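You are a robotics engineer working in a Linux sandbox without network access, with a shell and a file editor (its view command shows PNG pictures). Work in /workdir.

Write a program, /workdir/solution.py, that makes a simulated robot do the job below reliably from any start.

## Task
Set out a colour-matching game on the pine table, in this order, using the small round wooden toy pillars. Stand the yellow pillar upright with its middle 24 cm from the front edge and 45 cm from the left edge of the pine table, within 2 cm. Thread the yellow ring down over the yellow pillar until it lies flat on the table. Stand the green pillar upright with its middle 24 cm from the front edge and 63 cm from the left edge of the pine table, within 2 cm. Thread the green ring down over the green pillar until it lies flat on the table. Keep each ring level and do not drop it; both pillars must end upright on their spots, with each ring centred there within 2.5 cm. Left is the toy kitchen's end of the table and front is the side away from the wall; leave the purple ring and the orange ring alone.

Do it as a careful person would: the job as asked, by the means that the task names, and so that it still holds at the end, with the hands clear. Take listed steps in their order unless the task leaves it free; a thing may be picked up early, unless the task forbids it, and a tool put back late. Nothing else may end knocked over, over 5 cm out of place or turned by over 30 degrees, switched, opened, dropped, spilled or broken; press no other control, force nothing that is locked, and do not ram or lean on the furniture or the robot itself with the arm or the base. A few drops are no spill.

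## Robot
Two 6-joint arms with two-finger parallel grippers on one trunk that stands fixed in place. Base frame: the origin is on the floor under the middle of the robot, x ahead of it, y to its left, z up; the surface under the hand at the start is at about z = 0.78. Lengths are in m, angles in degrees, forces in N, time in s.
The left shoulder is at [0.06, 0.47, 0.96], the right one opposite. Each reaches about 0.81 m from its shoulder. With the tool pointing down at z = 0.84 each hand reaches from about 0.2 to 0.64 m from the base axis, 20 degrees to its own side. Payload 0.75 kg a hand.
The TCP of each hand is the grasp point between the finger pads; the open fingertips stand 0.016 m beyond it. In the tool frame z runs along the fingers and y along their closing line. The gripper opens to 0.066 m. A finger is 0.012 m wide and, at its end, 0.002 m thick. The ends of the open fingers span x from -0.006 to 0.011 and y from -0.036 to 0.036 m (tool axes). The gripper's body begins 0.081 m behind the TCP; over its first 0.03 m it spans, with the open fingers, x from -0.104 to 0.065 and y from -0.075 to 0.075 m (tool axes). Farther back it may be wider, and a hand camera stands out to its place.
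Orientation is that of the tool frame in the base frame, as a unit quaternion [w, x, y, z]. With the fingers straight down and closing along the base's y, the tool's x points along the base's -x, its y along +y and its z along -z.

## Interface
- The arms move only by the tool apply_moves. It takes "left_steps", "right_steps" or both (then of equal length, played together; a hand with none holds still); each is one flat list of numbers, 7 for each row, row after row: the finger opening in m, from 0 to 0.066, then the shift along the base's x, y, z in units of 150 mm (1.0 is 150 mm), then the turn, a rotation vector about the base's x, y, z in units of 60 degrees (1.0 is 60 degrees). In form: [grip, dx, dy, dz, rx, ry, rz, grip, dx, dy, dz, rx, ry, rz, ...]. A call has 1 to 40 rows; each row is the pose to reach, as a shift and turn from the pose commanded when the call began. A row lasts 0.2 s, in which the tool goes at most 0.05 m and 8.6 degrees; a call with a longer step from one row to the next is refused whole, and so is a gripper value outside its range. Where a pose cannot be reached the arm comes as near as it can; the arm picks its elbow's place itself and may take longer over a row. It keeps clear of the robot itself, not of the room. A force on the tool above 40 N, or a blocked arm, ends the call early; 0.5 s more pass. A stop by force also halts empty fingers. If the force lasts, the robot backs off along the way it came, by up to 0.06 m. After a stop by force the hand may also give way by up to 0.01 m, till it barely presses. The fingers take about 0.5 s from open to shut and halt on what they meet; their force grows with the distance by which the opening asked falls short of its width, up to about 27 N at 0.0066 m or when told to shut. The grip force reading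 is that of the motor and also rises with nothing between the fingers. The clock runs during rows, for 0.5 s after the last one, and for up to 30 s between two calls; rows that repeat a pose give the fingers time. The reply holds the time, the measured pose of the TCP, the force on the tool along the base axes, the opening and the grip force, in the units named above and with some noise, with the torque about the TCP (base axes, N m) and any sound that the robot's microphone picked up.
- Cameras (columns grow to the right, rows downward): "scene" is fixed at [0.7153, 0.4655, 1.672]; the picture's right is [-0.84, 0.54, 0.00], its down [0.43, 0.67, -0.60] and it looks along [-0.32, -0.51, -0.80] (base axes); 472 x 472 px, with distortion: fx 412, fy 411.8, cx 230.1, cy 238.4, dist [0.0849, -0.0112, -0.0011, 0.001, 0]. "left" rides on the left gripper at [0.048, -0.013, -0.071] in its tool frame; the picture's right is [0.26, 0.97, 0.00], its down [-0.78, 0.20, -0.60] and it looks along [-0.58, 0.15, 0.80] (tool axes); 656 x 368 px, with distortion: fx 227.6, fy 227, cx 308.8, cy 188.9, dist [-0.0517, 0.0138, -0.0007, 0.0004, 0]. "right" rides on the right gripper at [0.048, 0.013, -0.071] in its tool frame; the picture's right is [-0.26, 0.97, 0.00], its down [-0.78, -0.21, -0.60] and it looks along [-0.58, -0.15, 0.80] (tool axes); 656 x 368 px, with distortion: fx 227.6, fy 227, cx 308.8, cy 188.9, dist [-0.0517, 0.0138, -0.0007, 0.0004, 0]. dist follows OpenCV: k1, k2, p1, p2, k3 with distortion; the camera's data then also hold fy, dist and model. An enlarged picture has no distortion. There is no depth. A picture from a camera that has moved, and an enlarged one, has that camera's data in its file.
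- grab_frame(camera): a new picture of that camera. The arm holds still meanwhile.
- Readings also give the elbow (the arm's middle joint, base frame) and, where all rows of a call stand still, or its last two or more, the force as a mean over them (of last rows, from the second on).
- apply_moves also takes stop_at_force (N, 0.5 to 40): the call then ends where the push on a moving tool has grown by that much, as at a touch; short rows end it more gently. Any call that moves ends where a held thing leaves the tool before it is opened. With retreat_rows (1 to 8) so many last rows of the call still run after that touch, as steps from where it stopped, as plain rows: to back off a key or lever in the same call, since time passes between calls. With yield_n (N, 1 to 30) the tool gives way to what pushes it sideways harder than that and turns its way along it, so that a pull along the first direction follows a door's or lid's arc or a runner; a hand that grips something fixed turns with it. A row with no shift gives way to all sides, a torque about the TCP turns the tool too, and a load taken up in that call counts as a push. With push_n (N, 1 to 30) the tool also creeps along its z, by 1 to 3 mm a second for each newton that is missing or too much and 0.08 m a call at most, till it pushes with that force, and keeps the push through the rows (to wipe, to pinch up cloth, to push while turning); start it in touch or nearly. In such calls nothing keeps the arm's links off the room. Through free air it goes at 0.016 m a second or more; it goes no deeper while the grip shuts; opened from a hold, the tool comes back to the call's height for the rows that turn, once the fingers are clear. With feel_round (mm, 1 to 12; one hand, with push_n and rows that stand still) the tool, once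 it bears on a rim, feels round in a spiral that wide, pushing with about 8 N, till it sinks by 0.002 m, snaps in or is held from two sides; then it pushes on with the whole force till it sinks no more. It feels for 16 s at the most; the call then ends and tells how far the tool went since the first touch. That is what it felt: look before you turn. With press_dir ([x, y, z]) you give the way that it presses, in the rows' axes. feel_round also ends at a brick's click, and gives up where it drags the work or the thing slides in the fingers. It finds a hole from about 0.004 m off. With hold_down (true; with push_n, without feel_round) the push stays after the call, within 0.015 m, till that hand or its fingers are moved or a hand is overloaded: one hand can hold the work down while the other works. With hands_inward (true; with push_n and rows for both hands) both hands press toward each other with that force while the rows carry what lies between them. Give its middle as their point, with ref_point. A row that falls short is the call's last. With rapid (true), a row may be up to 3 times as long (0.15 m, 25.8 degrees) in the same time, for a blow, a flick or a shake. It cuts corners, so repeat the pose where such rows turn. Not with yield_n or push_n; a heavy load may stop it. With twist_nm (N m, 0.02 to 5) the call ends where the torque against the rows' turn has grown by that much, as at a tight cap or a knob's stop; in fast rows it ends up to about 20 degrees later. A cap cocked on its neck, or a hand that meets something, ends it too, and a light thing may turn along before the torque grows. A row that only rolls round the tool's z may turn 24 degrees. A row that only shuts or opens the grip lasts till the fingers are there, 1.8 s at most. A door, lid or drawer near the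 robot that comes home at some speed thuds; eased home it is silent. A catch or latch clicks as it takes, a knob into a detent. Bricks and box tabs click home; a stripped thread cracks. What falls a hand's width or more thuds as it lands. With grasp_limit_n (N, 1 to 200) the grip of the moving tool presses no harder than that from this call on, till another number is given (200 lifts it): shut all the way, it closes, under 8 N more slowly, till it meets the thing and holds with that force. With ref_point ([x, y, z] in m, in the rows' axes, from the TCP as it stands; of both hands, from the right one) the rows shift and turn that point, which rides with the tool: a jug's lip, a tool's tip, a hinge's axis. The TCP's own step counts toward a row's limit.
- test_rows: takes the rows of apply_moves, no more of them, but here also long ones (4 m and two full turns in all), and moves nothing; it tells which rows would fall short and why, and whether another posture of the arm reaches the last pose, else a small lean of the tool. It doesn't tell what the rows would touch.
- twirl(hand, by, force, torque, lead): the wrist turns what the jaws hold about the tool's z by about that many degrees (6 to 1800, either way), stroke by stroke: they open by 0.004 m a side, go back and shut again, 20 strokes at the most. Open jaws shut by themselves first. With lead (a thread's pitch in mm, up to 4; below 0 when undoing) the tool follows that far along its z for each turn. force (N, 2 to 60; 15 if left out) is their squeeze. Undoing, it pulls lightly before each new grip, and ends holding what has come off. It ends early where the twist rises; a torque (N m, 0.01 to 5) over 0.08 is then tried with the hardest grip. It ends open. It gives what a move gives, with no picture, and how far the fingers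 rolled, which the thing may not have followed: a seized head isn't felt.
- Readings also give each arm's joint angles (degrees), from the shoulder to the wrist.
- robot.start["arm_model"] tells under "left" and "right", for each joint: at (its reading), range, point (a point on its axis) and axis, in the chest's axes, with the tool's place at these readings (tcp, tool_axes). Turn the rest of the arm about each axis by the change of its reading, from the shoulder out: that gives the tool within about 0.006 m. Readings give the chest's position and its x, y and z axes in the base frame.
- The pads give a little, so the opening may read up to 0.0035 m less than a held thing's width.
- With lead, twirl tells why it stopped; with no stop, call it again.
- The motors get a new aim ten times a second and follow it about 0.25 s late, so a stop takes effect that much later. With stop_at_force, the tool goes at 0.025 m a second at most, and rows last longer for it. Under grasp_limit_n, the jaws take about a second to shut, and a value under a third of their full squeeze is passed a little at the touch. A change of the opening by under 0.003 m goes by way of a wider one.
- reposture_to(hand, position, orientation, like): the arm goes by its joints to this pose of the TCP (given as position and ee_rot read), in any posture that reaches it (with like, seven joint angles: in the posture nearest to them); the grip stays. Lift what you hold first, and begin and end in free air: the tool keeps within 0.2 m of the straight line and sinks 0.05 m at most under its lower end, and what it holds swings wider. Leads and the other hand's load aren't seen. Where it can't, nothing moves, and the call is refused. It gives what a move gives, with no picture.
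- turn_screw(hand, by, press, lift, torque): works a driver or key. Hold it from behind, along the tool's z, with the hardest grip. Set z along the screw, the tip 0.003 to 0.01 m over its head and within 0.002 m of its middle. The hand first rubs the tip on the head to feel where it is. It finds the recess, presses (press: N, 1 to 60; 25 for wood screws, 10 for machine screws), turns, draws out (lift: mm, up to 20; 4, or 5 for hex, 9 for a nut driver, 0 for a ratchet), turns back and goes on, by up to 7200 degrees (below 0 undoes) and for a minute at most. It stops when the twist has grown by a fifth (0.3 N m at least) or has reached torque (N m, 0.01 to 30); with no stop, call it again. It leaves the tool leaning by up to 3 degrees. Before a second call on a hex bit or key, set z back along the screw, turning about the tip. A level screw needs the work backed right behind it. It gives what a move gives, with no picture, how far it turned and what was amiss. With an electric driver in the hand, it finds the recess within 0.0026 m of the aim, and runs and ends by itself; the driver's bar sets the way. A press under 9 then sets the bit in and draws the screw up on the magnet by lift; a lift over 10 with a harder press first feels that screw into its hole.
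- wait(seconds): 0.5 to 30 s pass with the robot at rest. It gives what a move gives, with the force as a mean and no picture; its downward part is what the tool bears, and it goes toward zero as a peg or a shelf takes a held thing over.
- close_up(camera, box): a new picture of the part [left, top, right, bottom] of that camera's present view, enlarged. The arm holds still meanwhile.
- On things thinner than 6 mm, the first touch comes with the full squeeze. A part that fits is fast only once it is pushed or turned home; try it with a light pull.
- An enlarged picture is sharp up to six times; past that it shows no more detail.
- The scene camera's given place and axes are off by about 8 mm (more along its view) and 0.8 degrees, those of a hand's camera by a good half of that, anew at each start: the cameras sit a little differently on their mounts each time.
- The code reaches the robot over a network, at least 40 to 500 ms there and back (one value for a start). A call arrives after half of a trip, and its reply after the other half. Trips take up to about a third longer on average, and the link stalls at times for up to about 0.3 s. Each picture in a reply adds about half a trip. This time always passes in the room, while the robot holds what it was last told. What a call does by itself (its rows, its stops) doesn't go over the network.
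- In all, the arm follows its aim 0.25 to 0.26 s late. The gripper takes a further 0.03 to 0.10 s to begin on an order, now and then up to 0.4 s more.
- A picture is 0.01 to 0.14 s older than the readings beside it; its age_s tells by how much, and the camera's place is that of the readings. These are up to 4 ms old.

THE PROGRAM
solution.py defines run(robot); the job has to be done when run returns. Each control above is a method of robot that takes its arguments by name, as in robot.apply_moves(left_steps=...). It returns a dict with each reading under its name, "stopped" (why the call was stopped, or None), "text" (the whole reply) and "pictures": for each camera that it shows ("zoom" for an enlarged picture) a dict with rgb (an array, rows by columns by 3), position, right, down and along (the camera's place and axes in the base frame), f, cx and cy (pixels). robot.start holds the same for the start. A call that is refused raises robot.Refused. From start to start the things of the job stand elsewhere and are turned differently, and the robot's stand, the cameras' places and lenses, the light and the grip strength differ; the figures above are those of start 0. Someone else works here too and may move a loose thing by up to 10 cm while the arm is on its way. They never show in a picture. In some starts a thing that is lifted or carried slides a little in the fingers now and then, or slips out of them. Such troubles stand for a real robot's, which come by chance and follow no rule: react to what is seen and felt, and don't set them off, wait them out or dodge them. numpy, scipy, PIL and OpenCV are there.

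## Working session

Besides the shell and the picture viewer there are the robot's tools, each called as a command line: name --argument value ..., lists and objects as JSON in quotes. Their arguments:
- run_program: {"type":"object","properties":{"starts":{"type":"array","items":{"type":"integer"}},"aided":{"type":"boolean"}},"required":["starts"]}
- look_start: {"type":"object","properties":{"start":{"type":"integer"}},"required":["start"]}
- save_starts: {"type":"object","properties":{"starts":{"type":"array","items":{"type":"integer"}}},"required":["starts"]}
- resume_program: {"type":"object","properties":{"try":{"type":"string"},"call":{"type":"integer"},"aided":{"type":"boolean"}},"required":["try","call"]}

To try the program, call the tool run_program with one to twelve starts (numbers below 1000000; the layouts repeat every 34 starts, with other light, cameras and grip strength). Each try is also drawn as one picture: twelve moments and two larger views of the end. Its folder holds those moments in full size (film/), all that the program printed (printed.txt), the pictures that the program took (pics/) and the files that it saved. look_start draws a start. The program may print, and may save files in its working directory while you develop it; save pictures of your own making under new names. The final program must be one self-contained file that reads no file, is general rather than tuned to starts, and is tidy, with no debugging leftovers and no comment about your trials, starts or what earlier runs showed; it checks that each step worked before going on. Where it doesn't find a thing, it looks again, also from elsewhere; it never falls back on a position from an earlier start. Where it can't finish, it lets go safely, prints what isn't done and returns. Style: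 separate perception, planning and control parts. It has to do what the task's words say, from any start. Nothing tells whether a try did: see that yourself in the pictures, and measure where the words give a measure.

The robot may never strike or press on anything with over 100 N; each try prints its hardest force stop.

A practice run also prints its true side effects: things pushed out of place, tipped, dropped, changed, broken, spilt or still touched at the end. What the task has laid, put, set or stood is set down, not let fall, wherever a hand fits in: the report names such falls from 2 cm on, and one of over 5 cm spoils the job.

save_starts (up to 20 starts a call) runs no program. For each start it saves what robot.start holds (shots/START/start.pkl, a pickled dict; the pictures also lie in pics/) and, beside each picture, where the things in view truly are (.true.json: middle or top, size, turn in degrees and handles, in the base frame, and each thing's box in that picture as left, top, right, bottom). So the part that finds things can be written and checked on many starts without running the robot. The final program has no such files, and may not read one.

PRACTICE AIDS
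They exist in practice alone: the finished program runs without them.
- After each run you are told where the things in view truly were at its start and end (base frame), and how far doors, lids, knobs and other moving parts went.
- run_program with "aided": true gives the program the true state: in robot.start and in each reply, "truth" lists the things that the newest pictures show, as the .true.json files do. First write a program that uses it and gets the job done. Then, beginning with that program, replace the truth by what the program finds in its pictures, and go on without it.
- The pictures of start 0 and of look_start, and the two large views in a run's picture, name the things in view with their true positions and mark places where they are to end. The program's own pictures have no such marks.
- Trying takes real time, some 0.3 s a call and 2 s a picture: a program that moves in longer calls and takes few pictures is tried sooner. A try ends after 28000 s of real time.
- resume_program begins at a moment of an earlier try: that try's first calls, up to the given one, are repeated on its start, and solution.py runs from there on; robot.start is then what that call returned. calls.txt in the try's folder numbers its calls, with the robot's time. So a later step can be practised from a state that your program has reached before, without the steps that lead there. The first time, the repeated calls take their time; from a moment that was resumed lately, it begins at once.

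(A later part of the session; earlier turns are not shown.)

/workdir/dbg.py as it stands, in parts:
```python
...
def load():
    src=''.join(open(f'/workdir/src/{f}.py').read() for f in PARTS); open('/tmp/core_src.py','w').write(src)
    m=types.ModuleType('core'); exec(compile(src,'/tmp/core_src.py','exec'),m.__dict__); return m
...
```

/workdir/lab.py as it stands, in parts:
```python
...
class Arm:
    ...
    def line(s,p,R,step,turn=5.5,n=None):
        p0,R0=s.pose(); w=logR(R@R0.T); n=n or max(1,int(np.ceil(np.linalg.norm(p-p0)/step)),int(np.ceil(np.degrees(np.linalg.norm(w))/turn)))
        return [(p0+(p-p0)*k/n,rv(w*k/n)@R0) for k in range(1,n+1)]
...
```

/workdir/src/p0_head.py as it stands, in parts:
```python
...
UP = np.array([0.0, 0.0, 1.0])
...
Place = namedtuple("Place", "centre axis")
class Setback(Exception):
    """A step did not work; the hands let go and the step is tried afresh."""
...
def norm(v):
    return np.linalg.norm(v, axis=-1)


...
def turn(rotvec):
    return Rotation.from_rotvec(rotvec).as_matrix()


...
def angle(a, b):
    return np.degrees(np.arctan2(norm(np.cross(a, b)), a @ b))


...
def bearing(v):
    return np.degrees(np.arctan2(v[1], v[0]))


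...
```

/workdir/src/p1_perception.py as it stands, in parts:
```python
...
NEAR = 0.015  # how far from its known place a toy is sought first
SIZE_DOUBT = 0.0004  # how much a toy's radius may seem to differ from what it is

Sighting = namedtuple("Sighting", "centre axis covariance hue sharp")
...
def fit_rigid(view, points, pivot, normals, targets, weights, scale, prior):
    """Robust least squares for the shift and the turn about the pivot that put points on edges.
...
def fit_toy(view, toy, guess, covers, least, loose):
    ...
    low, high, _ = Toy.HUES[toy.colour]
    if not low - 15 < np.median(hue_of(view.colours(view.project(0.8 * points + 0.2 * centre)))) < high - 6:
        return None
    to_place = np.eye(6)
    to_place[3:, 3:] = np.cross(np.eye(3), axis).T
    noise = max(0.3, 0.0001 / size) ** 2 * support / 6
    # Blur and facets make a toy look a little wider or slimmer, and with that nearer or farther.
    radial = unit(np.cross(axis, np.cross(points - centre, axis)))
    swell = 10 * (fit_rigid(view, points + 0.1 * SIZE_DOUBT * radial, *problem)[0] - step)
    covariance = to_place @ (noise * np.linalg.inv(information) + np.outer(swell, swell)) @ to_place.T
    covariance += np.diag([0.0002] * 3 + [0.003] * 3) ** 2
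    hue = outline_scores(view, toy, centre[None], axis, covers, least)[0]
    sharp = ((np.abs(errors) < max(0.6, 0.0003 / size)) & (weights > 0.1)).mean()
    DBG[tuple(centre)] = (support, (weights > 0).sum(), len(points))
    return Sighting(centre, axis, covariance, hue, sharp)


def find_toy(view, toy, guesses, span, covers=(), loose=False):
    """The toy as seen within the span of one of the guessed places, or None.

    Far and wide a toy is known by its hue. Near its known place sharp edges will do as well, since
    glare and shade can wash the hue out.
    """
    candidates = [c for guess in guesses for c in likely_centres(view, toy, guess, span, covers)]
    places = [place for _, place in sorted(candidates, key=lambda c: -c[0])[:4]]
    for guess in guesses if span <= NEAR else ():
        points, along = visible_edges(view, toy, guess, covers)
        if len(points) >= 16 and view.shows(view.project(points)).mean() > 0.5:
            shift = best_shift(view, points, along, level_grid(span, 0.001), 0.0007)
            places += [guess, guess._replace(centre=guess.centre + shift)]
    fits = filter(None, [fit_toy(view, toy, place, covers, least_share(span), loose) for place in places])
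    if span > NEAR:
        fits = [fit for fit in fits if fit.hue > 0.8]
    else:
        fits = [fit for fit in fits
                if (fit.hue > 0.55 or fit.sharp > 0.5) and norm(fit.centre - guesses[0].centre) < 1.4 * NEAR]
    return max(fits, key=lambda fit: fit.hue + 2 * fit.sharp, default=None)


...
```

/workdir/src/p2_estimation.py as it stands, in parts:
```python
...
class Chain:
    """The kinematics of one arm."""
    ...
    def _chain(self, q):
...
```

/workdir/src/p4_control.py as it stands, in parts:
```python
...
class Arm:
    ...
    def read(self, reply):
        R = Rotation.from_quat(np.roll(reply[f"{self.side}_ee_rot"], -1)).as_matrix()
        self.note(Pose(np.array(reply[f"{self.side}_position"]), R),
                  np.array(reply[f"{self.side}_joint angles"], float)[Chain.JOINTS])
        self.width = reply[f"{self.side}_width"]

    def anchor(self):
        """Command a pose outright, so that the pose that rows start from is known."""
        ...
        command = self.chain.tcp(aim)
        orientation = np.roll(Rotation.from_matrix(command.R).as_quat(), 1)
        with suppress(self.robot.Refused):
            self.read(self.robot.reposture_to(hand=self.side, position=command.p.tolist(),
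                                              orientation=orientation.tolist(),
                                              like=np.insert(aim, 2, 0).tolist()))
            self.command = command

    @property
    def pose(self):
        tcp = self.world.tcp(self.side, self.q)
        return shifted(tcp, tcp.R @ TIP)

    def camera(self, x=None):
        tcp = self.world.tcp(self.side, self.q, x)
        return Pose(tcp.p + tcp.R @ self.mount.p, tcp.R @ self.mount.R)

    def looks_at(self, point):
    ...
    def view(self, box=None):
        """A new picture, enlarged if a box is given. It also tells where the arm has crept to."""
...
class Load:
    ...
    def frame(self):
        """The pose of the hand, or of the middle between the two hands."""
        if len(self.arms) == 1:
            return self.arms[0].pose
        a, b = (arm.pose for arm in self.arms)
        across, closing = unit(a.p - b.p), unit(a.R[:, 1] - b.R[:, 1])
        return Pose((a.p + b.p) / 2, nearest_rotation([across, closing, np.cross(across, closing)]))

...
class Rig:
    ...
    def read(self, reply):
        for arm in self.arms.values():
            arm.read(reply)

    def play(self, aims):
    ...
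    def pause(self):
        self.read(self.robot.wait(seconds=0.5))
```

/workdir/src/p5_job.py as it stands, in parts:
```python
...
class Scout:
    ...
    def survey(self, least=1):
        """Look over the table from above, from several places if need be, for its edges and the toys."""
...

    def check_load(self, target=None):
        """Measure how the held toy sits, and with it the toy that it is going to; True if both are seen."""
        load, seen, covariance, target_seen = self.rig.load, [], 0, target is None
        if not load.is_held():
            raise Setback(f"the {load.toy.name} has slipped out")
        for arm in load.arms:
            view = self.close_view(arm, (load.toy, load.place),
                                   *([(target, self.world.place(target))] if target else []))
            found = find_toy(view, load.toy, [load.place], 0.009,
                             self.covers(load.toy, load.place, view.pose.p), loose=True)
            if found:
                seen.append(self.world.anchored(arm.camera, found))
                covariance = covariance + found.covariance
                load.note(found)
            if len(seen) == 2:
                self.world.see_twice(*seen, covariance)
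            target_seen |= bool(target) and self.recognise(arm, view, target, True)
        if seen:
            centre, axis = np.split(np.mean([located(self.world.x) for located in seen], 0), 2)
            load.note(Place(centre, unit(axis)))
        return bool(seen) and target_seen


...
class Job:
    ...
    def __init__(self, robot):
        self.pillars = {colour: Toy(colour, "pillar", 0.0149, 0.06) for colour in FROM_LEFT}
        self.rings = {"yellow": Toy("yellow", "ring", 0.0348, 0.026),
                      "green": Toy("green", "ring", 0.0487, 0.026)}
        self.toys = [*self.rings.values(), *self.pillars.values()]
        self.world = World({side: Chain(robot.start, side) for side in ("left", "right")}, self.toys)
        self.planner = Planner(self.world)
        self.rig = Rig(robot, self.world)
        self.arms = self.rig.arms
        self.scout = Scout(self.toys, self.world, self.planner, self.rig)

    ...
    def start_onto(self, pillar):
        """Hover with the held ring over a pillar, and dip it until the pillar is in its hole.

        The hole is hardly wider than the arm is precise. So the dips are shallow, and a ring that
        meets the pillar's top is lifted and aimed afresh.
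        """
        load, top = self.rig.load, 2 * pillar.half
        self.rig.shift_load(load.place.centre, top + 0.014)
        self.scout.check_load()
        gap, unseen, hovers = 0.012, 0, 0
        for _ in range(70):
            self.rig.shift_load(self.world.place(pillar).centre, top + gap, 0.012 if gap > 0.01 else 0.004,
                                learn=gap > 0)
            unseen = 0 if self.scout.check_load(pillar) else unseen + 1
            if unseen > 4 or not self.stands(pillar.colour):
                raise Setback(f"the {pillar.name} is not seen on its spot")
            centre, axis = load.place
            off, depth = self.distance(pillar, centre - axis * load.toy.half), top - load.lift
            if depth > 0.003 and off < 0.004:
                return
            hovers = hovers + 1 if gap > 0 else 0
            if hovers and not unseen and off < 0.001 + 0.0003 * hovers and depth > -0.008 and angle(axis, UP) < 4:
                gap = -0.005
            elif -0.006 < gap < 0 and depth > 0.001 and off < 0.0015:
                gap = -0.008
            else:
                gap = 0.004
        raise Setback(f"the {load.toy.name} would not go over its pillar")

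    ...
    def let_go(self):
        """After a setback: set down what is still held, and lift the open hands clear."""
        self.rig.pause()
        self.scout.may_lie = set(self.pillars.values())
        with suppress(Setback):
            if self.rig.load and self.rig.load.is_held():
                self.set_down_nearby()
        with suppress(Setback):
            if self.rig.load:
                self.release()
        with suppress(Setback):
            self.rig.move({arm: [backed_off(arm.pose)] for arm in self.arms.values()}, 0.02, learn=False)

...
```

View /workdir/view/m.png

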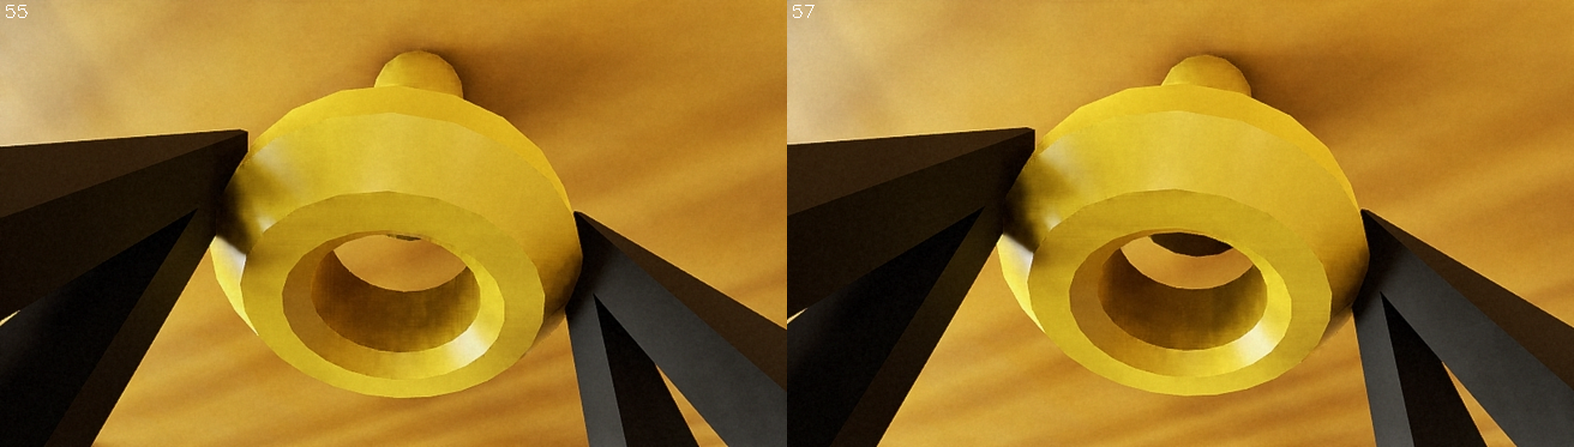

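```bash
cd /workdir && cat > ed.py <<'E'
def sub(f,a,b):
    f='/workdir/src/'+f if f[0]=='p' else f
    s=open(f).read(); assert s.count(a)==1,(f,a,s.count(a)); open(f,'w').write(s.replace(a,b))
def between(f,a,b,new):
    f='/workdir/src/'+f if f[0]=='p' else f
    s=open(f).read(); i=s.index(a); j=s.index(b,i); open(f,'w').write(s[:i]+new+s[j:])
P0,P1,P2,P3,P4,P5='p0_head.py p1_perception.py p2_estimation.py p3_planning.py p4_control.py p5_job.py'.split()
E
python3 - <<'E'
from ed import *
sub(P1,'''SIZE_DOUBT = 0.0004  # how much a toy's radius may seem to differ from what it is
''','')
sub(P1,'''    swell = 10 * (fit_rigid(view, points + 0.1 * SIZE_DOUBT * radial, *problem)[0] - step)
''','''    doubt = 0.00012 if toy.is_ring else 0.0003
    swell = 10 * (fit_rigid(view, points + 0.1 * doubt * radial, *problem)[0] - step)
''')
sub(P1,'''and norm(fit.centre - guesses[0].centre) < 1.4 * NEAR]''','''and norm(fit.centre - guesses[0].centre) < 1.5 * NEAR]''')
sub(P5,'"pillar", 0.0149, 0.06','"pillar", 0.01475, 0.06')
sub(P5,'''            found = find_toy(view, load.toy, [load.place], 0.009,
                             self.covers(load.toy, load.place, view.pose.p), loose=True)
''','''            found = self.sight_load(view)
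''')
sub(P5,'''    def check_load(self''','''    def sight_load(self, view):
        """The held toy in a view: where it was, or else swung on the fingertips."""
        load, fits = self.rig.load, []
        covers = self.covers(load.toy, load.place, view.pose.p)
        for swing in (0, 12, -12, 24, -24):
            fits += filter(None, [find_toy(view, load.toy, [load.swung(swing)], 0.009, covers, loose=True)])
            if fits and fits[-1].sharp > 0.55:
                break
        return max(fits, key=lambda fit: fit.sharp, default=None)

    def check_load(self''')
sub(P4,'''    @property
    def lift(self):''','''    def swung(self, degrees):
        """The toy's place if it has turned so far about the fingers' closing line."""
        frame, (centre, axis) = self.frame(), self.place
        R = turn(frame.R[:, 1] * np.radians(degrees))
        return Place(frame.p + R @ (centre - frame.p), R @ axis)

    @property
    def lift(self):''')
between(P5,'''            if depth > 0.003 and off < 0.004:''','''        raise Setback(f"the {load.toy.name} would not go''','''            tilt, hovers = angle(axis, UP), (hovers + 1) * (gap > 0)
            if depth > 0.003 and off < 0.003 and tilt < 7:
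                return
            if hovers and not unseen and off < 0.0007 + 0.0003 * hovers and depth > -0.008 and tilt < 3.5:
                gap = -0.0035
            elif not hovers and depth > -gap - 0.0025 and off < 0.0015 and tilt < 4.5:
                gap = -depth - 0.004
            else:
                gap = 0.004
''')
sub(P5,'''        self.rig.pause()
        self.scout.may_lie''','''        self.rig.pause()
        for arm in self.arms.values():
            arm.anchor()
        self.scout.may_lie''')
sub(P5,'''        for arm in self.arms.values():
            arm.anchor()
        self.scout.survey(lookouts)''','''        for arm in self.arms.values():
            arm.anchor()
        self.scout.survey(lookouts)''')
E
R="030_start0 030_start4 031_start4 031_start9 031_start10 031_start13"; unset COL
(COL=yellow python3 rp.py 14.75 0.4 $R > /tmp/a.txt 2>&1 & COL=green python3 rp.py 14.75 0.1 $R > /tmp/b.txt 2>&1; wait); cut -c1-45 /tmp/a.txt /tmp/b.txt
python3 - <<'E'
import pickle,numpy as np,dbg
C=dbg.load()
for run,i in (('031_start4',156),('031_start4',162),('031_start9',132),('031_start10',113),('030_start4',131)):
    log,_=pickle.load(open(f'/workdir/runs/{run}/log.pkl','rb')); st=log[0][2]
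    r=[e[2] for e in log[:i+1] if e[0]=='apply_moves'][-1]; o=[]
    for s in ('left','right'):
        ch=C.Chain(st,s); pose,ax,pts=ch._chain(np.array(r[f'{s}_joint angles'])[C.Chain.JOINTS])
        o.append(f"{s} r {np.linalg.norm(pts[4]-pts[1]):.3f} lean {C.angle(pose.R[:,2],-C.UP):.0f} yaw {C.bearing(pose.R[:,0]):.0f} F {r[s+'_contact_force']}")
    print(run,i,*o)
E
bash tr.sh 031_start4 151 163 'see '
```

```text
030_start0 yellow 4 bias [-1.3  0.8  1.1] sd 
030_start0 yellow 5 bias [-0.1  0.1 -0.4] sd 
030_start4 yellow 8 bias [-0.3 -0.  -0.3] sd 
031_start4 yellow 2 bias [-0.3  0.1  0.5] sd 
031_start9 yellow 3 bias [-0.7 -0.1  0.8] sd 
031_start10 yellow 1 bias [-0.9  1.2  0.6] sd
031_start13 yellow 4 bias [-1.2  0.5  0.8] sd
031_start13 yellow 6 bias [-0.4  0.1 -0.1] sd
030_start0 green 3 bias [ 0.2 -0.   0.4] sd [
030_start4 green 8 bias [-0.6  0.1  0.3] sd [
031_start4 green 7 bias [-0.1  0.6 -0.1] sd [
031_start9 green 8 bias [0.3 0.4 0.6] sd [0.4
031_start10 green 4 bias [ 0.5  0.2 -0.2] sd 
031_start13 green 8 bias [-0.2 -0.4  0.6] sd 
031_start13 green 3 bias [-0.4 -0.6  0.7] sd 
031_start4 156 left r 0.582 lean 31 yaw 114 F [9.5, -9.7, 2.6] right r 0.522 lean 31 yaw -79 F [3.7, 0.9, 0.4]
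031_start4 162 left r 0.577 lean 35 yaw 114 F [19.4, -21.4, 0.3] right r 0.518 lean 31 yaw -80 F [15.6, -1.3, 0.9]
031_start9 132 left r 0.541 lean 34 yaw 119 F [-19.0, 24.5, 2.1] right r 0.548 lean 30 yaw -76 F [-20.5, -22.3, -2.2]
031_start10 113 left r 0.569 lean 36 yaw 123 F [11.2, -10.6, -4.3] right r 0.518 lean 30 yaw -78 F [-16.5, -16.5, -0.5]
030_start4 131 left r 0.577 lean 32 yaw 115 F [-20.9, 31.3, -1.5] right r 0.519 lean 32 yaw -80 F [-18.7, -17.9, -0.9]
[151] LOAD gring [290.2 -144.6 807.4] ax [1.2 -3.9]
[151] == carry
[152] move l [383.5 -96.5 801.2] e [1.7 -0.5 5.6] r 0.9 w 65.9 F [-15 26 3] | r [410.4 -164.1 802.5] e [-1. -1.7 -0.5] r 0.1 w 65.9 F [-13 -14 2]
[152] == start_onto gpillar
[153] move l [385.2 -97.2 863.2] e [2. -1.4 2.2] r 0.5 w 65.9 F [-2 8 -8] | r [409.5 -166. 864.5] e [2.7 -1.1 1.3] r 0.7 w 65.9 F [2 -8 -10]
[155] LOAD gring [404.3 -132.5 869.8] ax [-0.3 0.2]
[156] SETBACK a move was cut short (stopped in row 10 (left hand): the force on the tool passed its limit at 40 N (the readings are from after the stop); the commanded pose is now the measur
[157] move l [476.5 -84.1 858. ] e [2.5 -2.1 5.9] r 0.8 w 65.9 F [1 2 -6] | r [501.3 -155.4 861.7] e [2. -1.3 2.1] r 0.4 w 65.9 F [-4 -8 -8]
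[159] LOAD gring [496.6 -121.4 867.2] ax [-0.5 -0.5] miss [8.3 -4.5 14.2] seen True
[160] move l [470.1 -83.3 852.8] e [5. -7.2 28.4] r 2.9 w 65.9 F [19 -21 0] | r [496.8 -152.8 854.3] e [1.9 -1.8 0.5] r 0.8 w 65.9 F [16 -1 1]
[161] MISS gring
[162] LOAD gring [491.8 -123. 871.7] ax [5.2 -22.8] miss [1.4 -0.9 19.8] seen True
[163] move l [472.3 -84.1 851.3] e [3.5 -0.5 7.4] r 1.2 w 65.9 F [6 -4 4] | r [497.4 -154.1 856.3] e [5.6 0.4 12.6] r 1.7 w 65.9 F [-20 -17 -1]
```

```bash
cd /workdir; ls; wc -l src/*.py; cat src/p0_head.py; cat src/p3_planning.py
```

```text
__pycache__
a1.pkl
a1.py
a2.py
a3.py
a4.py
a5.py
b1.py
b2.py
b3.py
bias.py
c1.py
c2.py
c3.py
dbg.py
devlib.py
dips.py
e1.py
e2.py
e3.py
e4.py
ed.py
f1.py
k1.py
k2.py
k3.pkl
k3.py
k4.py
k5.py
k6.py
k7.py
k8.py
kin.py
l1.py
l2.py
lab.py
main.py
montage.py
ov.py
pics
plot.py
rp.py
runs
shots
show.sh
solution.py
src
src_v1
src_v2
start0
t1.py
t2.py
t3.py
t4.py
t5.py
t6.py
t7.py
tr.sh
view
vis.py
   82 src/p0_head.py
  410 src/p1_perception.py
  187 src/p2_estimation.py
  236 src/p3_planning.py
  297 src/p4_control.py
  475 src/p5_job.py
 1687 total
"""Colour-matching game: stand two pillars on their spots and thread a ring over each.

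The file has five parts: perception (pictures to poses), estimation (a Kalman filter over the
arms' unread joint errors, the table's corner and the toys), planning (grips and routes),
control (moves that allow for the joints' friction) and the job itself.
Lengths are in metres and angles in degrees. A hand's pose is that of the point between its
fingertips, with the tool's axes.
"""
from collections import Counter, namedtuple
from contextlib import suppress
from itertools import islice

import cv2
import numpy as np
from scipy.spatial.transform import Rotation

UP = np.array([0.0, 0.0, 1.0])
TABLE_Z = 0.78
FROM_FRONT = 0.24
FROM_LEFT = {"yellow": 0.45, "green": 0.63}
TIP = np.array([0.0, 0.0, 0.016])  # the fingertips' middle, seen from the TCP
OPEN = 0.066
BORE = 0.016  # radius of a ring's hole

Pose = namedtuple("Pose", "p R")
Place = namedtuple("Place", "centre axis")


class Setback(Exception):
    """A step did not work; the hands let go and the step is tried afresh."""


class NoGrip(Setback):
    """No hand can take a toy from where it is to where it is wanted."""


class Stopped(Setback):
    """The robot has ended a move early."""


def norm(v):
    return np.linalg.norm(v, axis=-1)


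def unit(v):
    return v / np.maximum(norm(v), 1e-12)[..., None]


def flat(v):
    return v * [1.0, 1.0, 0.0]


def turn(rotvec):
    return Rotation.from_rotvec(rotvec).as_matrix()


def rotvec_of(R):
    return Rotation.from_matrix(R).as_rotvec()


def angle(a, b):
    return np.degrees(np.arctan2(norm(np.cross(a, b)), a @ b))


def aligning(a, b):
    """The least rotation that takes direction a to direction b."""
    return turn(unit(np.cross(a, b)) * np.radians(angle(a, b)))


def heading(degrees):
    return np.array([np.cos(np.radians(degrees)), np.sin(np.radians(degrees)), 0.0])


def bearing(v):
    return np.degrees(np.arctan2(v[1], v[0]))


def nearest_rotation(columns):
    u, _, vt = np.linalg.svd(np.array(columns, float).T)
    return u @ vt


# ---------------------------------------------------------------------------------------------
# Planning
# ---------------------------------------------------------------------------------------------

# A way to hold a toy: the hand's pose about the toy's middle, the opening to come in with, the least
# and the most opening that a good hold can have, and the way to go toward the toy before shutting.
Grip = namedtuple("Grip", "pose opening widths nudge", defaults=[0.0])
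# Upright cylinders to keep clear of: middles on the table, radii, and heights of their tops.
Obstacles = namedtuple("Obstacles", "middles radii tops")
Option = namedtuple("Option", "cost side pose grip")

TRAVEL_HEIGHT = 0.09
YAWS = np.arange(0, 360, 15)


def leaning(lean, back=heading(0)):
    """Tool axes with a level closing line, leaning toward the camera's side, which faces back."""
    sin, cos = np.sin(np.radians(lean)), np.cos(np.radians(lean))
    x, z = cos * back - sin * UP, -sin * back - cos * UP
    return np.array([x, np.cross(z, x), z]).T


def waist_grip(pillar, lean, rise=0.0):
    """Round the middle of a pillar, or so much above it."""
    width = 2 * pillar.radius
    return Grip(Pose(UP * rise, leaning(lean)), width + 0.024, (width - 0.008, width + 0.003))


def chord_grip(ring, lean):
    """Across a ring's outside, short of its middle, so that the hole stays free."""
    clear, touching = np.sqrt(np.array([ring.radius + 0.004, 0.965 * ring.radius]) ** 2 - (OPEN / 2) ** 2)
    height = 0.006 if ring.radius < 0.04 else 0.011
    tips = np.array([clear + Fingers.TIP_HALF, 0, height - ring.half])
    return Grip(Pose(tips, leaning(lean)), OPEN, (0.054, 0.067), clear - touching)


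def wall_grip(ring, lean):
    """Across a ring's wall, with one finger in the hole."""
    wall = ring.radius - BORE
    middle = np.array([0, BORE + wall / 2, 0.0])
    return Grip(Pose(middle, leaning(lean)), wall + 0.016, (wall - 0.007, wall + 0.006))


def plain_grips(toy, axis):
    """The ways for one hand to move a toy about, the best first."""
    if toy.is_ring:
        return [wall_grip(toy, lean) for lean in (5, 15)]
    if axis[2] < 0.7:
        return [waist_grip(toy, lean) for lean in (45, -35)]
    return [waist_grip(toy, lean) for lean in (15, 25, 5, 35)] + [waist_grip(toy, 10, 0.01)]


def miss(pose, goal):
    """How far a hand is from its goal; height counts for less."""
    return norm((pose.p - goal.p) * [1, 1, 0.6])


def shifted(pose, shift):
    return Pose(pose.p + shift, pose.R)


def backed_off(pose, height=TRAVEL_HEIGHT):
    """The pose drawn back along the fingers until their tips are at this height."""
    return shifted(pose, pose.R[:, 2] * min(0, (TABLE_Z + height - pose.p[2]) / pose.R[2, 2]))


def between(a, b, share):
    return Pose(a.p + (b.p - a.p) * share, turn(rotvec_of(b.R @ a.R.T) * share) @ a.R)


def clearance(points, obstacles):
    """The least distance from any of the points to any of the obstacles."""
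    beside = norm(points[:, None, :2] - obstacles.middles[:, :2]) - obstacles.radii
    return np.maximum(beside, points[:, 2:] - obstacles.tops).min(initial=1.0)


def headroom(pose, opening):
    """How far a hand can sink before it meets the table."""
    return (pose.p + Fingers(opening).hull() @ pose.R.T)[:, 2].min() - TABLE_Z


def footprint(toy, centre):
    """Points round the underside of a toy."""
    return centre - UP * toy.half + toy.radius * np.array([heading(a) for a in range(0, 360, 15)])


class Planner:
    """Chooses grips, carrying heights and free spots from what the world holds."""

    def __init__(self, world):
        self.world = world
        x, y = np.meshgrid(np.arange(0.15, 0.66, 0.008), np.arange(-0.5, 0.66, 0.008))
        self.cells = np.c_[x.ravel(), y.ravel(), np.full(x.size, TABLE_Z)]
        self.bare, self.covered = np.zeros((2, x.size), bool)

    def map_clutter(self, view, is_clear):
        """Note where a view shows bare pine, and where it shows something other than the toys."""
        pixels = view.project(self.cells)
        colours = view.colours(pixels)
        seen = view.shows(pixels) & is_clear(self.cells) & ~is_robot(colours)
        for toy in self.world.axis:
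            place = self.world.place(toy)
            near = seen & (norm(self.cells - place.centre) < 0.14)
            seen[near] = ~toy.hides(place, self.cells[near], view.pose.p, 0.015)
        self.bare |= seen & (woodiness(colours) > 0.36)
        self.covered |= seen

    def on_table(self, points, margin):
        corner, outward = self.world.table()
        return np.all([(points - corner) @ out < -margin for out in outward.values()], 0)

    def clutter(self, near, span):
        cells = self.cells[self.covered & ~self.bare & self.on_table(self.cells, 0.03)
                           & (norm(self.cells - near) < span)]
        return Obstacles(cells, np.full(len(cells), 0.005), np.full(len(cells), TABLE_Z + 0.04))

    def toys(self, excepted):
        rows = []
        for toy in self.world.axis.keys() - {excepted}:
            centre, axis = self.world.place(toy)
            radius = toy.radius if axis[2] > 0.7 else np.hypot(toy.radius, toy.half)
            rows.append([*centre, radius, 2 * centre[2] - TABLE_Z])
        rows = np.reshape(rows, (-1, 5))
        return Obstacles(rows[:, :3], rows[:, 3], rows[:, 4])

    def strain(self, side, pose):
        """How awkward a pose is for an arm: 0 when easy, infinite when too near a limit.

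        A stretched arm is awkward too, since its friction reads as a large force on the tool.
        """
        chain = self.world.chains[side]
        wrist = pose.p - 0.216 * pose.R[:, 2] - chain.shoulder
        if norm(wrist) > 0.6:
            return np.inf
        swing = (bearing(pose.R[:, 0]) - bearing(-wrist) + 180) % 360 - 180
        sense = chain.axes[0, 2]
        q = chain.solve(shifted(pose, -pose.R @ TIP),
                        np.array([sense * bearing(wrist), 20, 70, 0, 90, -sense * swing]))
        if q is None:
            return np.inf
        spare = min((q - chain.limits[:, 0]).min(), (chain.limits[:, 1] - q).min(),
                    q[2] - 18, q[4] - 18, 100 - abs(q[3]), 150 - abs(q[5]))
        stretch = max(0, norm(wrist) - 0.53) / 0.07
        return np.inf if spare < 3 else max(0, 1 - spare / 25) ** 2 + stretch ** 2

    def best_yaw(self, side, grip, centre, toy, yaws=YAWS, raised=TRAVEL_HEIGHT):
        """The best way to turn a grip about the upright through the centre, or None."""
        toys, clutter = self.toys(toy), self.clutter(centre, 0.15)
        hand, ranked = Fingers(grip.opening).hull(), []
        to_shoulder = flat(self.world.chains[side].shoulder - centre)
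        for yaw in yaws:
            R = turn(UP * np.radians(yaw))
            pose = Pose(centre + R @ grip.pose.p, R @ grip.pose.R)
            points = pose.p + hand @ pose.R.T
            room = clearance(points, toys)
            if room > 0.005 and points[:, 2].min() > TABLE_Z + 0.001:
                cost = (angle(flat(pose.R[:, 0]), to_shoulder) / 70) ** 2 + 4 * max(0, 1 - room / 0.025) ** 2
                ranked.append((cost + 3 * (clearance(points, clutter) < 0.008), pose))
        best = None
        for cost, pose in sorted(ranked, key=lambda entry: entry[0]):
            if best and cost >= best.cost:
                break
            cost += 2 * max(self.strain(side, pose), self.strain(side, backed_off(pose, raised)))
            if cost < (best.cost if best else np.inf):
                best = Option(cost, side, pose, grip)
        return best

    def pick(self, toy, grips, target, raised=TRAVEL_HEIGHT):
        """The best way, if any, for one hand to take a toy that it can also set down at the target."""
        centre, axis = self.world.place(toy)
        options = []
        for side in self.world.chains:
            for rank, grip in enumerate(grips):
                end, yaws = grip, YAWS
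                if axis[2] < 0.7:
                    end, yaws = self.stood_up(grip), bearing(axis) + np.array([0, 180])
                take = self.best_yaw(side, grip, centre, toy, yaws)
                leave = take and self.best_yaw(side, end, target + UP * toy.half, toy, raised=raised)
                if leave:
                    options.append(take._replace(cost=take.cost + leave.cost + 0.4 * rank))
        return sorted(options, key=lambda option: option.cost)[:1]

    @staticmethod
    def stood_up(grip):
        """The grip on a lying pillar once the hand has swung the pillar upright."""
        swing = turn(np.array([0, np.pi / 2, 0]) * np.sign(grip.pose.R[0, 2]))
        return grip._replace(pose=Pose(swing @ grip.pose.p, swing @ grip.pose.R))

    def carrying_height(self, toy, start, end, hands):
        """The least lift at which a toy and its hands pass everything on their way.

        The toy's middle goes from start to end; hands holds each one's opening, first and last pose.
        """
        toys, clutter = self.toys(toy), self.clutter((start + end) / 2, 0.35)
        shares = np.linspace(0, 1, 14)
        load = np.concatenate([footprint(toy, start + (end - start) * share) for share in shares])
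        poses = [(opening, between(first, last, share)) for opening, first, last in hands for share in shares]
        points = np.concatenate([load] + [pose.p + Fingers(opening).hull() @ pose.R.T for opening, pose in poses])
        for lift in (0.012, 0.036, 0.046):
            if clearance(points + UP * lift, toys) > 0.008 and clearance(load + UP * lift, clutter) > 0.003:
                return lift
        return 0.072

    def free_spots(self, toy, near, avoid=()):
        """Spots with room for the toy, the nearest first, away from the given (point, distance)s."""
        spots = self.cells[self.on_table(self.cells, toy.radius + 0.015) & (norm(self.cells - near) < 0.3)]
        for point, distance in avoid:
            spots = spots[norm(flat(spots - point)) > distance]
        toys, clutter = self.toys(toy), self.clutter(near, 0.4)
        spots = spots[np.argsort(norm(spots - near))]
        while len(spots):
            spot, spots = spots[0], spots[1:]
            if min(clearance(spot[None], toys) - 0.008, clearance(spot[None], clutter)) > toy.radius + 0.012:
                yield spot
                spots = spots[norm(spots - spot) > 0.035]

    def two_handed(self, ring, pillar, start):
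        """The best pair, if any, of facing chord grips to take a ring from the start down over a pillar."""
        end = flat(self.world.place(pillar).centre) + UP * start[2]
        choices = []
        for side in self.world.chains:
            options = []
            for yaw in np.arange(-45, 46, 15) + 90 * np.sign(self.world.chains[side].shoulder[1]):
                for lean in (30, 38):
                    grip = chord_grip(ring, lean)
                    take = self.best_yaw(side, grip, start, ring, [yaw])
                    leave = take and self.best_yaw(side, grip, end, ring, [yaw])
                    if leave:
                        options.append(take._replace(cost=take.cost + leave.cost + (lean - 30) / 20))
            choices.append(options)
        pairs = [(a.cost + b.cost + (angle(flat(a.pose.R[:, 0]), -flat(b.pose.R[:, 0])) / 20) ** 2, a, b)
                 for a in choices[0] for b in choices[1]]
        cost, *options = min(pairs, key=lambda pair: pair[0], default=[np.inf])
        return options if cost < 6 else []
```

```bash
cd /workdir; cat src/p4_control.py
```

```text
# ---------------------------------------------------------------------------------------------
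# Control
# ---------------------------------------------------------------------------------------------

class Arm:
    """One arm with its hand and camera.

    Friction lets each joint trail its aim by a dead band. Moves aim that much beyond the goal,
    and the middle and the width of each band are learned from where the joints come to rest.
    """

    STIFFNESS = np.array([250.0, 150.0, 400.0, 50.0, 80.0, 50.0])  # N m per radian
    BAND_BY_LEVER = np.array([0.0, 1.06, 0.0, 0.0, 0.0, 0.0])
    SAG_BY_LEVER = np.array([0.0, 1.79, 1.5, 0.0, 0.0, 0.0])
    LEARNING = np.array([0.2, 0.45, 0.45, 0.2, 0.3, 0.1])

    def __init__(self, robot, side, world):
        self.robot, self.side, self.world = robot, side, world
        self.chain = world.chains[side]
        self.band = np.array([0.11, 0.33, 0.4, 0.05, 0.12, 0.08])
        self.sag = np.array([0.0, -0.06, -0.32, 0.0, 0.0, 0.0])
        self.opening = OPEN
        self.press = np.zeros(3)  # the force that the fingertips are to exert
        self.q = np.array(robot.start[f"{side}_joint angles"], float)[Chain.JOINTS]
        self.read(robot.start)
        self.command = self.chain.tcp(self.q)
        picture = robot.start["pictures"][side]
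        eye = pose_of(picture)
        self.given_mount = Pose((eye.p - self.command.p) @ self.command.R, self.command.R.T @ eye.R)
        self.mount, self.calibrated = self.given_mount, False
        self.lens = View(picture, self.mount)

    def note(self, tcp, rough):
        """Take in a reading of the TCP, which is finer than that of the joints."""
        fine = self.chain.solve(tcp, rough)
        before, self.q = self.q, rough if fine is None else fine
        self.world.arm_moved(self.side, np.abs(self.q - before).max())

    def read(self, reply):
        R = Rotation.from_quat(np.roll(reply[f"{self.side}_ee_rot"], -1)).as_matrix()
        self.note(Pose(np.array(reply[f"{self.side}_position"]), R),
                  np.array(reply[f"{self.side}_joint angles"], float)[Chain.JOINTS])
        self.width = reply[f"{self.side}_width"]

    def anchor(self):
        """Command a pose outright, so that the pose that rows start from is known."""
        aim = self.aim(self.q, 0)
        command = self.chain.tcp(aim)
        orientation = np.roll(Rotation.from_matrix(command.R).as_quat(), 1)
        with suppress(self.robot.Refused):
            self.read(self.robot.reposture_to(hand=self.side, position=command.p.tolist(),
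                                              orientation=orientation.tolist(),
                                              like=np.insert(aim, 2, 0).tolist()))
            self.command = command

    @property
    def pose(self):
        tcp = self.world.tcp(self.side, self.q)
        return shifted(tcp, tcp.R @ TIP)

    def camera(self, x=None):
        tcp = self.world.tcp(self.side, self.q, x)
        return Pose(tcp.p + tcp.R @ self.mount.p, tcp.R @ self.mount.R)

    def looks_at(self, point):
        """Whether a point is in the camera's view, and near enough to be measured."""
        self.lens.pose = self.camera()
        return self.lens.shows(self.lens.project(point)) and norm(point - self.lens.pose.p) < 0.55

    def box_round(self, points, margin):
        """The part of the camera's view that holds the points and a margin, or None."""
        self.lens.pose = self.camera()
        pixels, size = self.lens.project(points), np.array(self.lens.rgb.shape[1::-1])
        pad = margin / self.lens.pixel_size(points.mean(0))
        low, high = np.maximum(pixels.min(0) - pad, 0), np.minimum(pixels.max(0) + pad, size)
        if (high - low).min() < 20:
            return None
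        spare = np.maximum(size[1] / 2 - (high - low), 0) / 2
        return [int(v) for v in np.r_[np.maximum(low - spare, 0), np.minimum(high + spare, size)]]

    def view(self, box=None):
        """A new picture, enlarged if a box is given. It also tells where the arm has crept to."""
        if box:
            picture = self.robot.close_up(camera=self.side, box=box)["pictures"]["zoom"]
        else:
            picture = self.robot.grab_frame(camera=self.side)["pictures"][self.side]
        eye = pose_of(picture)
        R = eye.R @ self.given_mount.R.T
        self.note(Pose(eye.p - R @ self.given_mount.p, R), self.q)
        return View(picture, self.camera())

    def is_clear(self, points):
        """Which points the camera sees past the front of the fingertips."""
        rays = (points - self.camera().p) @ self.pose.R
        return self.mount.p[0] + rays[..., 0] / np.maximum(rays[..., 2], 1e-6) * (
            TIP[2] - self.mount.p[2]) > 0.008

    def calibrate(self):
        """Find where the camera sits on the hand, from a picture of the fingertips."""
        corners = Fingers(self.width).edges()[0][[0, 11, 36, 47]]
        view = self.view(self.box_round(self.pose.p + corners @ self.pose.R.T, 0.024))
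        view.pose = self.given_mount
        mount = fit_camera_mount(view, self.width)
        self.mount, self.calibrated = mount or self.given_mount, mount is not None

    def aim(self, q, directions):
        """The aims that bring joints which move in these directions to rest at q."""
        levers = self.chain.levers(q)
        return (q + directions * (self.band + self.BAND_BY_LEVER * np.abs(levers))
                - self.sag - self.SAG_BY_LEVER * levers
                + np.degrees(self.chain.torques(q, self.press) / self.STIFFNESS))

    def joints_for(self, pose, near):
        errors = self.world.joint_errors(self.side)
        q = self.chain.solve(shifted(pose, -pose.R @ TIP), near + errors)
        if q is None:
            raise Setback(f"the {self.side} arm cannot reach")
        return q - errors

    def aims(self, path):
        """The joint aims that take the hand through the poses, and each joint's last direction."""
        q, at, directions, aims = self.q, self.q, np.zeros(6), []
        for pose in path:
            q = self.joints_for(pose, q)
            moves = np.abs(q - at) > 0.04
            directions, at = np.where(moves, np.sign(q - at), directions), np.where(moves, q, at)
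            aims.append(self.aim(at, directions))
        return aims + [aims[-1]] * 2, directions

    def rows(self, aims):
        """The rows that send the joints to these aims, and the pose that they leave commanded."""
        poses = [self.chain.tcp(aim) for aim in aims]
        rows = [np.r_[self.opening, (pose.p - self.command.p) / 0.15,
                      np.degrees(rotvec_of(pose.R @ self.command.R.T)) / 60] for pose in poses]
        return [float(v) for v in np.ravel(rows)], poses[-1]

    def learn(self, before, goal, directions):
        error = self.q - self.joints_for(goal, self.q)
        told = (directions != 0) & (((self.q - before) * directions > 0.08) | (error * directions < 0))
        error = np.clip(error, -1, 1) * told * self.LEARNING
        self.sag += 0.67 * error
        self.band = np.maximum(0.03, self.band - 0.33 * error * directions)


class Load:
    """A toy in one hand or between two, and how it sits there."""

    def __init__(self, toy, grips, place):
        self.toy, self.grips, self.arms = toy, grips, list(grips)
        self.first_spacing = self.spacing()
        self.note(place)

    def spacing(self):
        return norm(self.arms[0].pose.p - self.arms[-1].pose.p)

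    def is_held(self):
        return (self.spacing() > self.first_spacing - 0.012
                and all(arm.width > grip.widths[0] / 2 for arm, grip in self.grips.items()))

    def frame(self):
        """The pose of the hand, or of the middle between the two hands."""
        if len(self.arms) == 1:
            return self.arms[0].pose
        a, b = (arm.pose for arm in self.arms)
        across, closing = unit(a.p - b.p), unit(a.R[:, 1] - b.R[:, 1])
        return Pose((a.p + b.p) / 2, nearest_rotation([across, closing, np.cross(across, closing)]))

    def note(self, place):
        frame = self.frame()
        self.hold = Place((place.centre - frame.p) @ frame.R, place.axis @ frame.R)

    @property
    def place(self):
        frame = self.frame()
        return Place(frame.p + frame.R @ self.hold.centre, frame.R @ self.hold.axis)

    def swung(self, degrees):
        """The toy's place if it has turned so far about the fingers' closing line."""
        frame, (centre, axis) = self.frame(), self.place
        R = turn(frame.R[:, 1] * np.radians(degrees))
        return Place(frame.p + R @ (centre - frame.p), R @ axis)

    @property
    def lift(self):
        """How far the toy is above where it would rest."""
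        centre, axis = self.place
        return centre[2] - self.toy.resting_height(axis) - TABLE_Z

    @property
    def headroom(self):
        return min(headroom(arm.pose, arm.width) for arm in self.arms)

    def poses_for(self, centre, upright=True):
        """The hands' poses that put the toy's middle here."""
        now = self.place
        R = swing = aligning(now.axis, UP) if upright else np.eye(3)
        if len(self.arms) == 2:  # a ring pivots on the fingertips, so the hands need only roll
            across = self.frame().R[:, 0]
            swing = turn(across * (rotvec_of(R) @ across))
        return {arm: Pose(centre + R @ (arm.pose.p - now.centre), swing @ arm.pose.R) for arm in self.arms}


class Rig:
    """Plays moves on one arm or on both together."""

    def __init__(self, robot, world):
        self.robot = robot
        self.arms = {side: Arm(robot, side, world) for side in world.chains}
        self.load = None

    def read(self, reply):
        for arm in self.arms.values():
            arm.read(reply)

    def play(self, aims):
        rows = {arm: arm.rows(aims[arm]) for arm in aims}
        try:
            reply = self.robot.apply_moves(**{f"{arm.side}_steps": rows[arm][0] for arm in rows})
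        except self.robot.Refused as refusal:
            raise Setback(f"a move was refused ({refusal})") from refusal
        self.read(reply)
        for arm in aims:
            arm.command = arm.chain.tcp(arm.q) if reply["stopped"] else rows[arm][1]
        if reply["stopped"]:
            raise Stopped(f"a move was cut short ({reply['stopped']})")

    def move(self, routes, step=0.03, learn=True):
        """Take each arm through its list of poses; the lists are equally long.

        Only moves through free air are fit to learn from.
        """
        paths = {arm: [arm.pose] for arm in routes}
        for goals in zip(*routes.values()):
            legs = [(path[-1], goal) for path, goal in zip(paths.values(), goals)]
            count = max(int(max(norm(b.p - a.p) / step, norm(rotvec_of(b.R @ a.R.T)) / 0.09)) + 1
                        for a, b in legs)
            for path, (a, b) in zip(paths.values(), legs):
                path += [between(a, b, (i + 1) / count) for i in range(count)]
        aims, directions, before = {}, {}, {arm: arm.q for arm in routes}
        for arm, path in paths.items():
            aims[arm], directions[arm] = arm.aims(path[1:])
        for first in range(0, len(aims[arm]), 40):
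            self.play({arm: aims[arm][first:first + 40] for arm in aims})
        # How far pressing hands get toward each other is up to the thing between them.
        closer = np.mean([(arm.pose.p - path[-1].p) @ unit(arm.press) for arm, path in paths.items()])
        for arm, path in paths.items() if learn else ():
            arm.learn(before[arm], shifted(path[-1], closer * unit(arm.press)), directions[arm])

    def settle(self, goals, tolerance):
        """Move to the poses and correct until the hands are within the tolerance."""
        for _ in range(3):
            self.move({arm: [goal] for arm, goal in goals.items()}, 0.015)
            goals = {arm: goal for arm, goal in goals.items() if miss(arm.pose, goal) > tolerance}
            if not goals:
                break

    def travel(self, goals):
        """Move empty hands to the poses, above everything on the table."""
        self.move({arm: [backed_off(arm.pose), backed_off(goal), goal] for arm, goal in goals.items()}, 0.035)

    def move_load(self, routes, step, learn=True):
        """Move the hands that hold the toy.

        Between two hands, the squeeze and the joints' friction can add up to a force stop. The
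        hands then squeeze less, and the caller goes on from where they are.
        """
        try:
            self.move(routes, step, learn)
        except Stopped:
            force = norm(self.load.arms[0].press)
            if force < 5:
                raise
            self.squeeze(force - 2)

    def shift_load(self, spot, lift, step=0.01, upright=True, learn=True):
        """Bring the held toy over a spot, so far above where it would rest, or as low as the hands get."""
        height = self.load.toy.resting_height(UP if upright else self.load.place.axis)
        goals = self.load.poses_for(flat(spot) + UP * (TABLE_Z + height + lift), upright)
        rise = max(0, -min(headroom(goal, arm.width) for arm, goal in goals.items()))
        self.move_load({arm: [shifted(goal, UP * rise)] for arm, goal in goals.items()}, step, learn)

    def squeeze(self, force):
        """Let both hands press toward each other with this force from now on."""
        left, right = self.arms.values()
        left.press = force * unit(flat(right.pose.p - left.pose.p))
        right.press = -left.press
        self.move({arm: [arm.pose] for arm in (left, right)}, learn=False)

    def fingers(self, arm, opening, **options):
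        """Open or shut a hand while its arm holds still."""
        arm.opening = opening
        self.read(self.robot.apply_moves(**{f"{arm.side}_steps": [opening] + [0.0] * 6}, **options))

    def pause(self):
        self.read(self.robot.wait(seconds=0.5))
```

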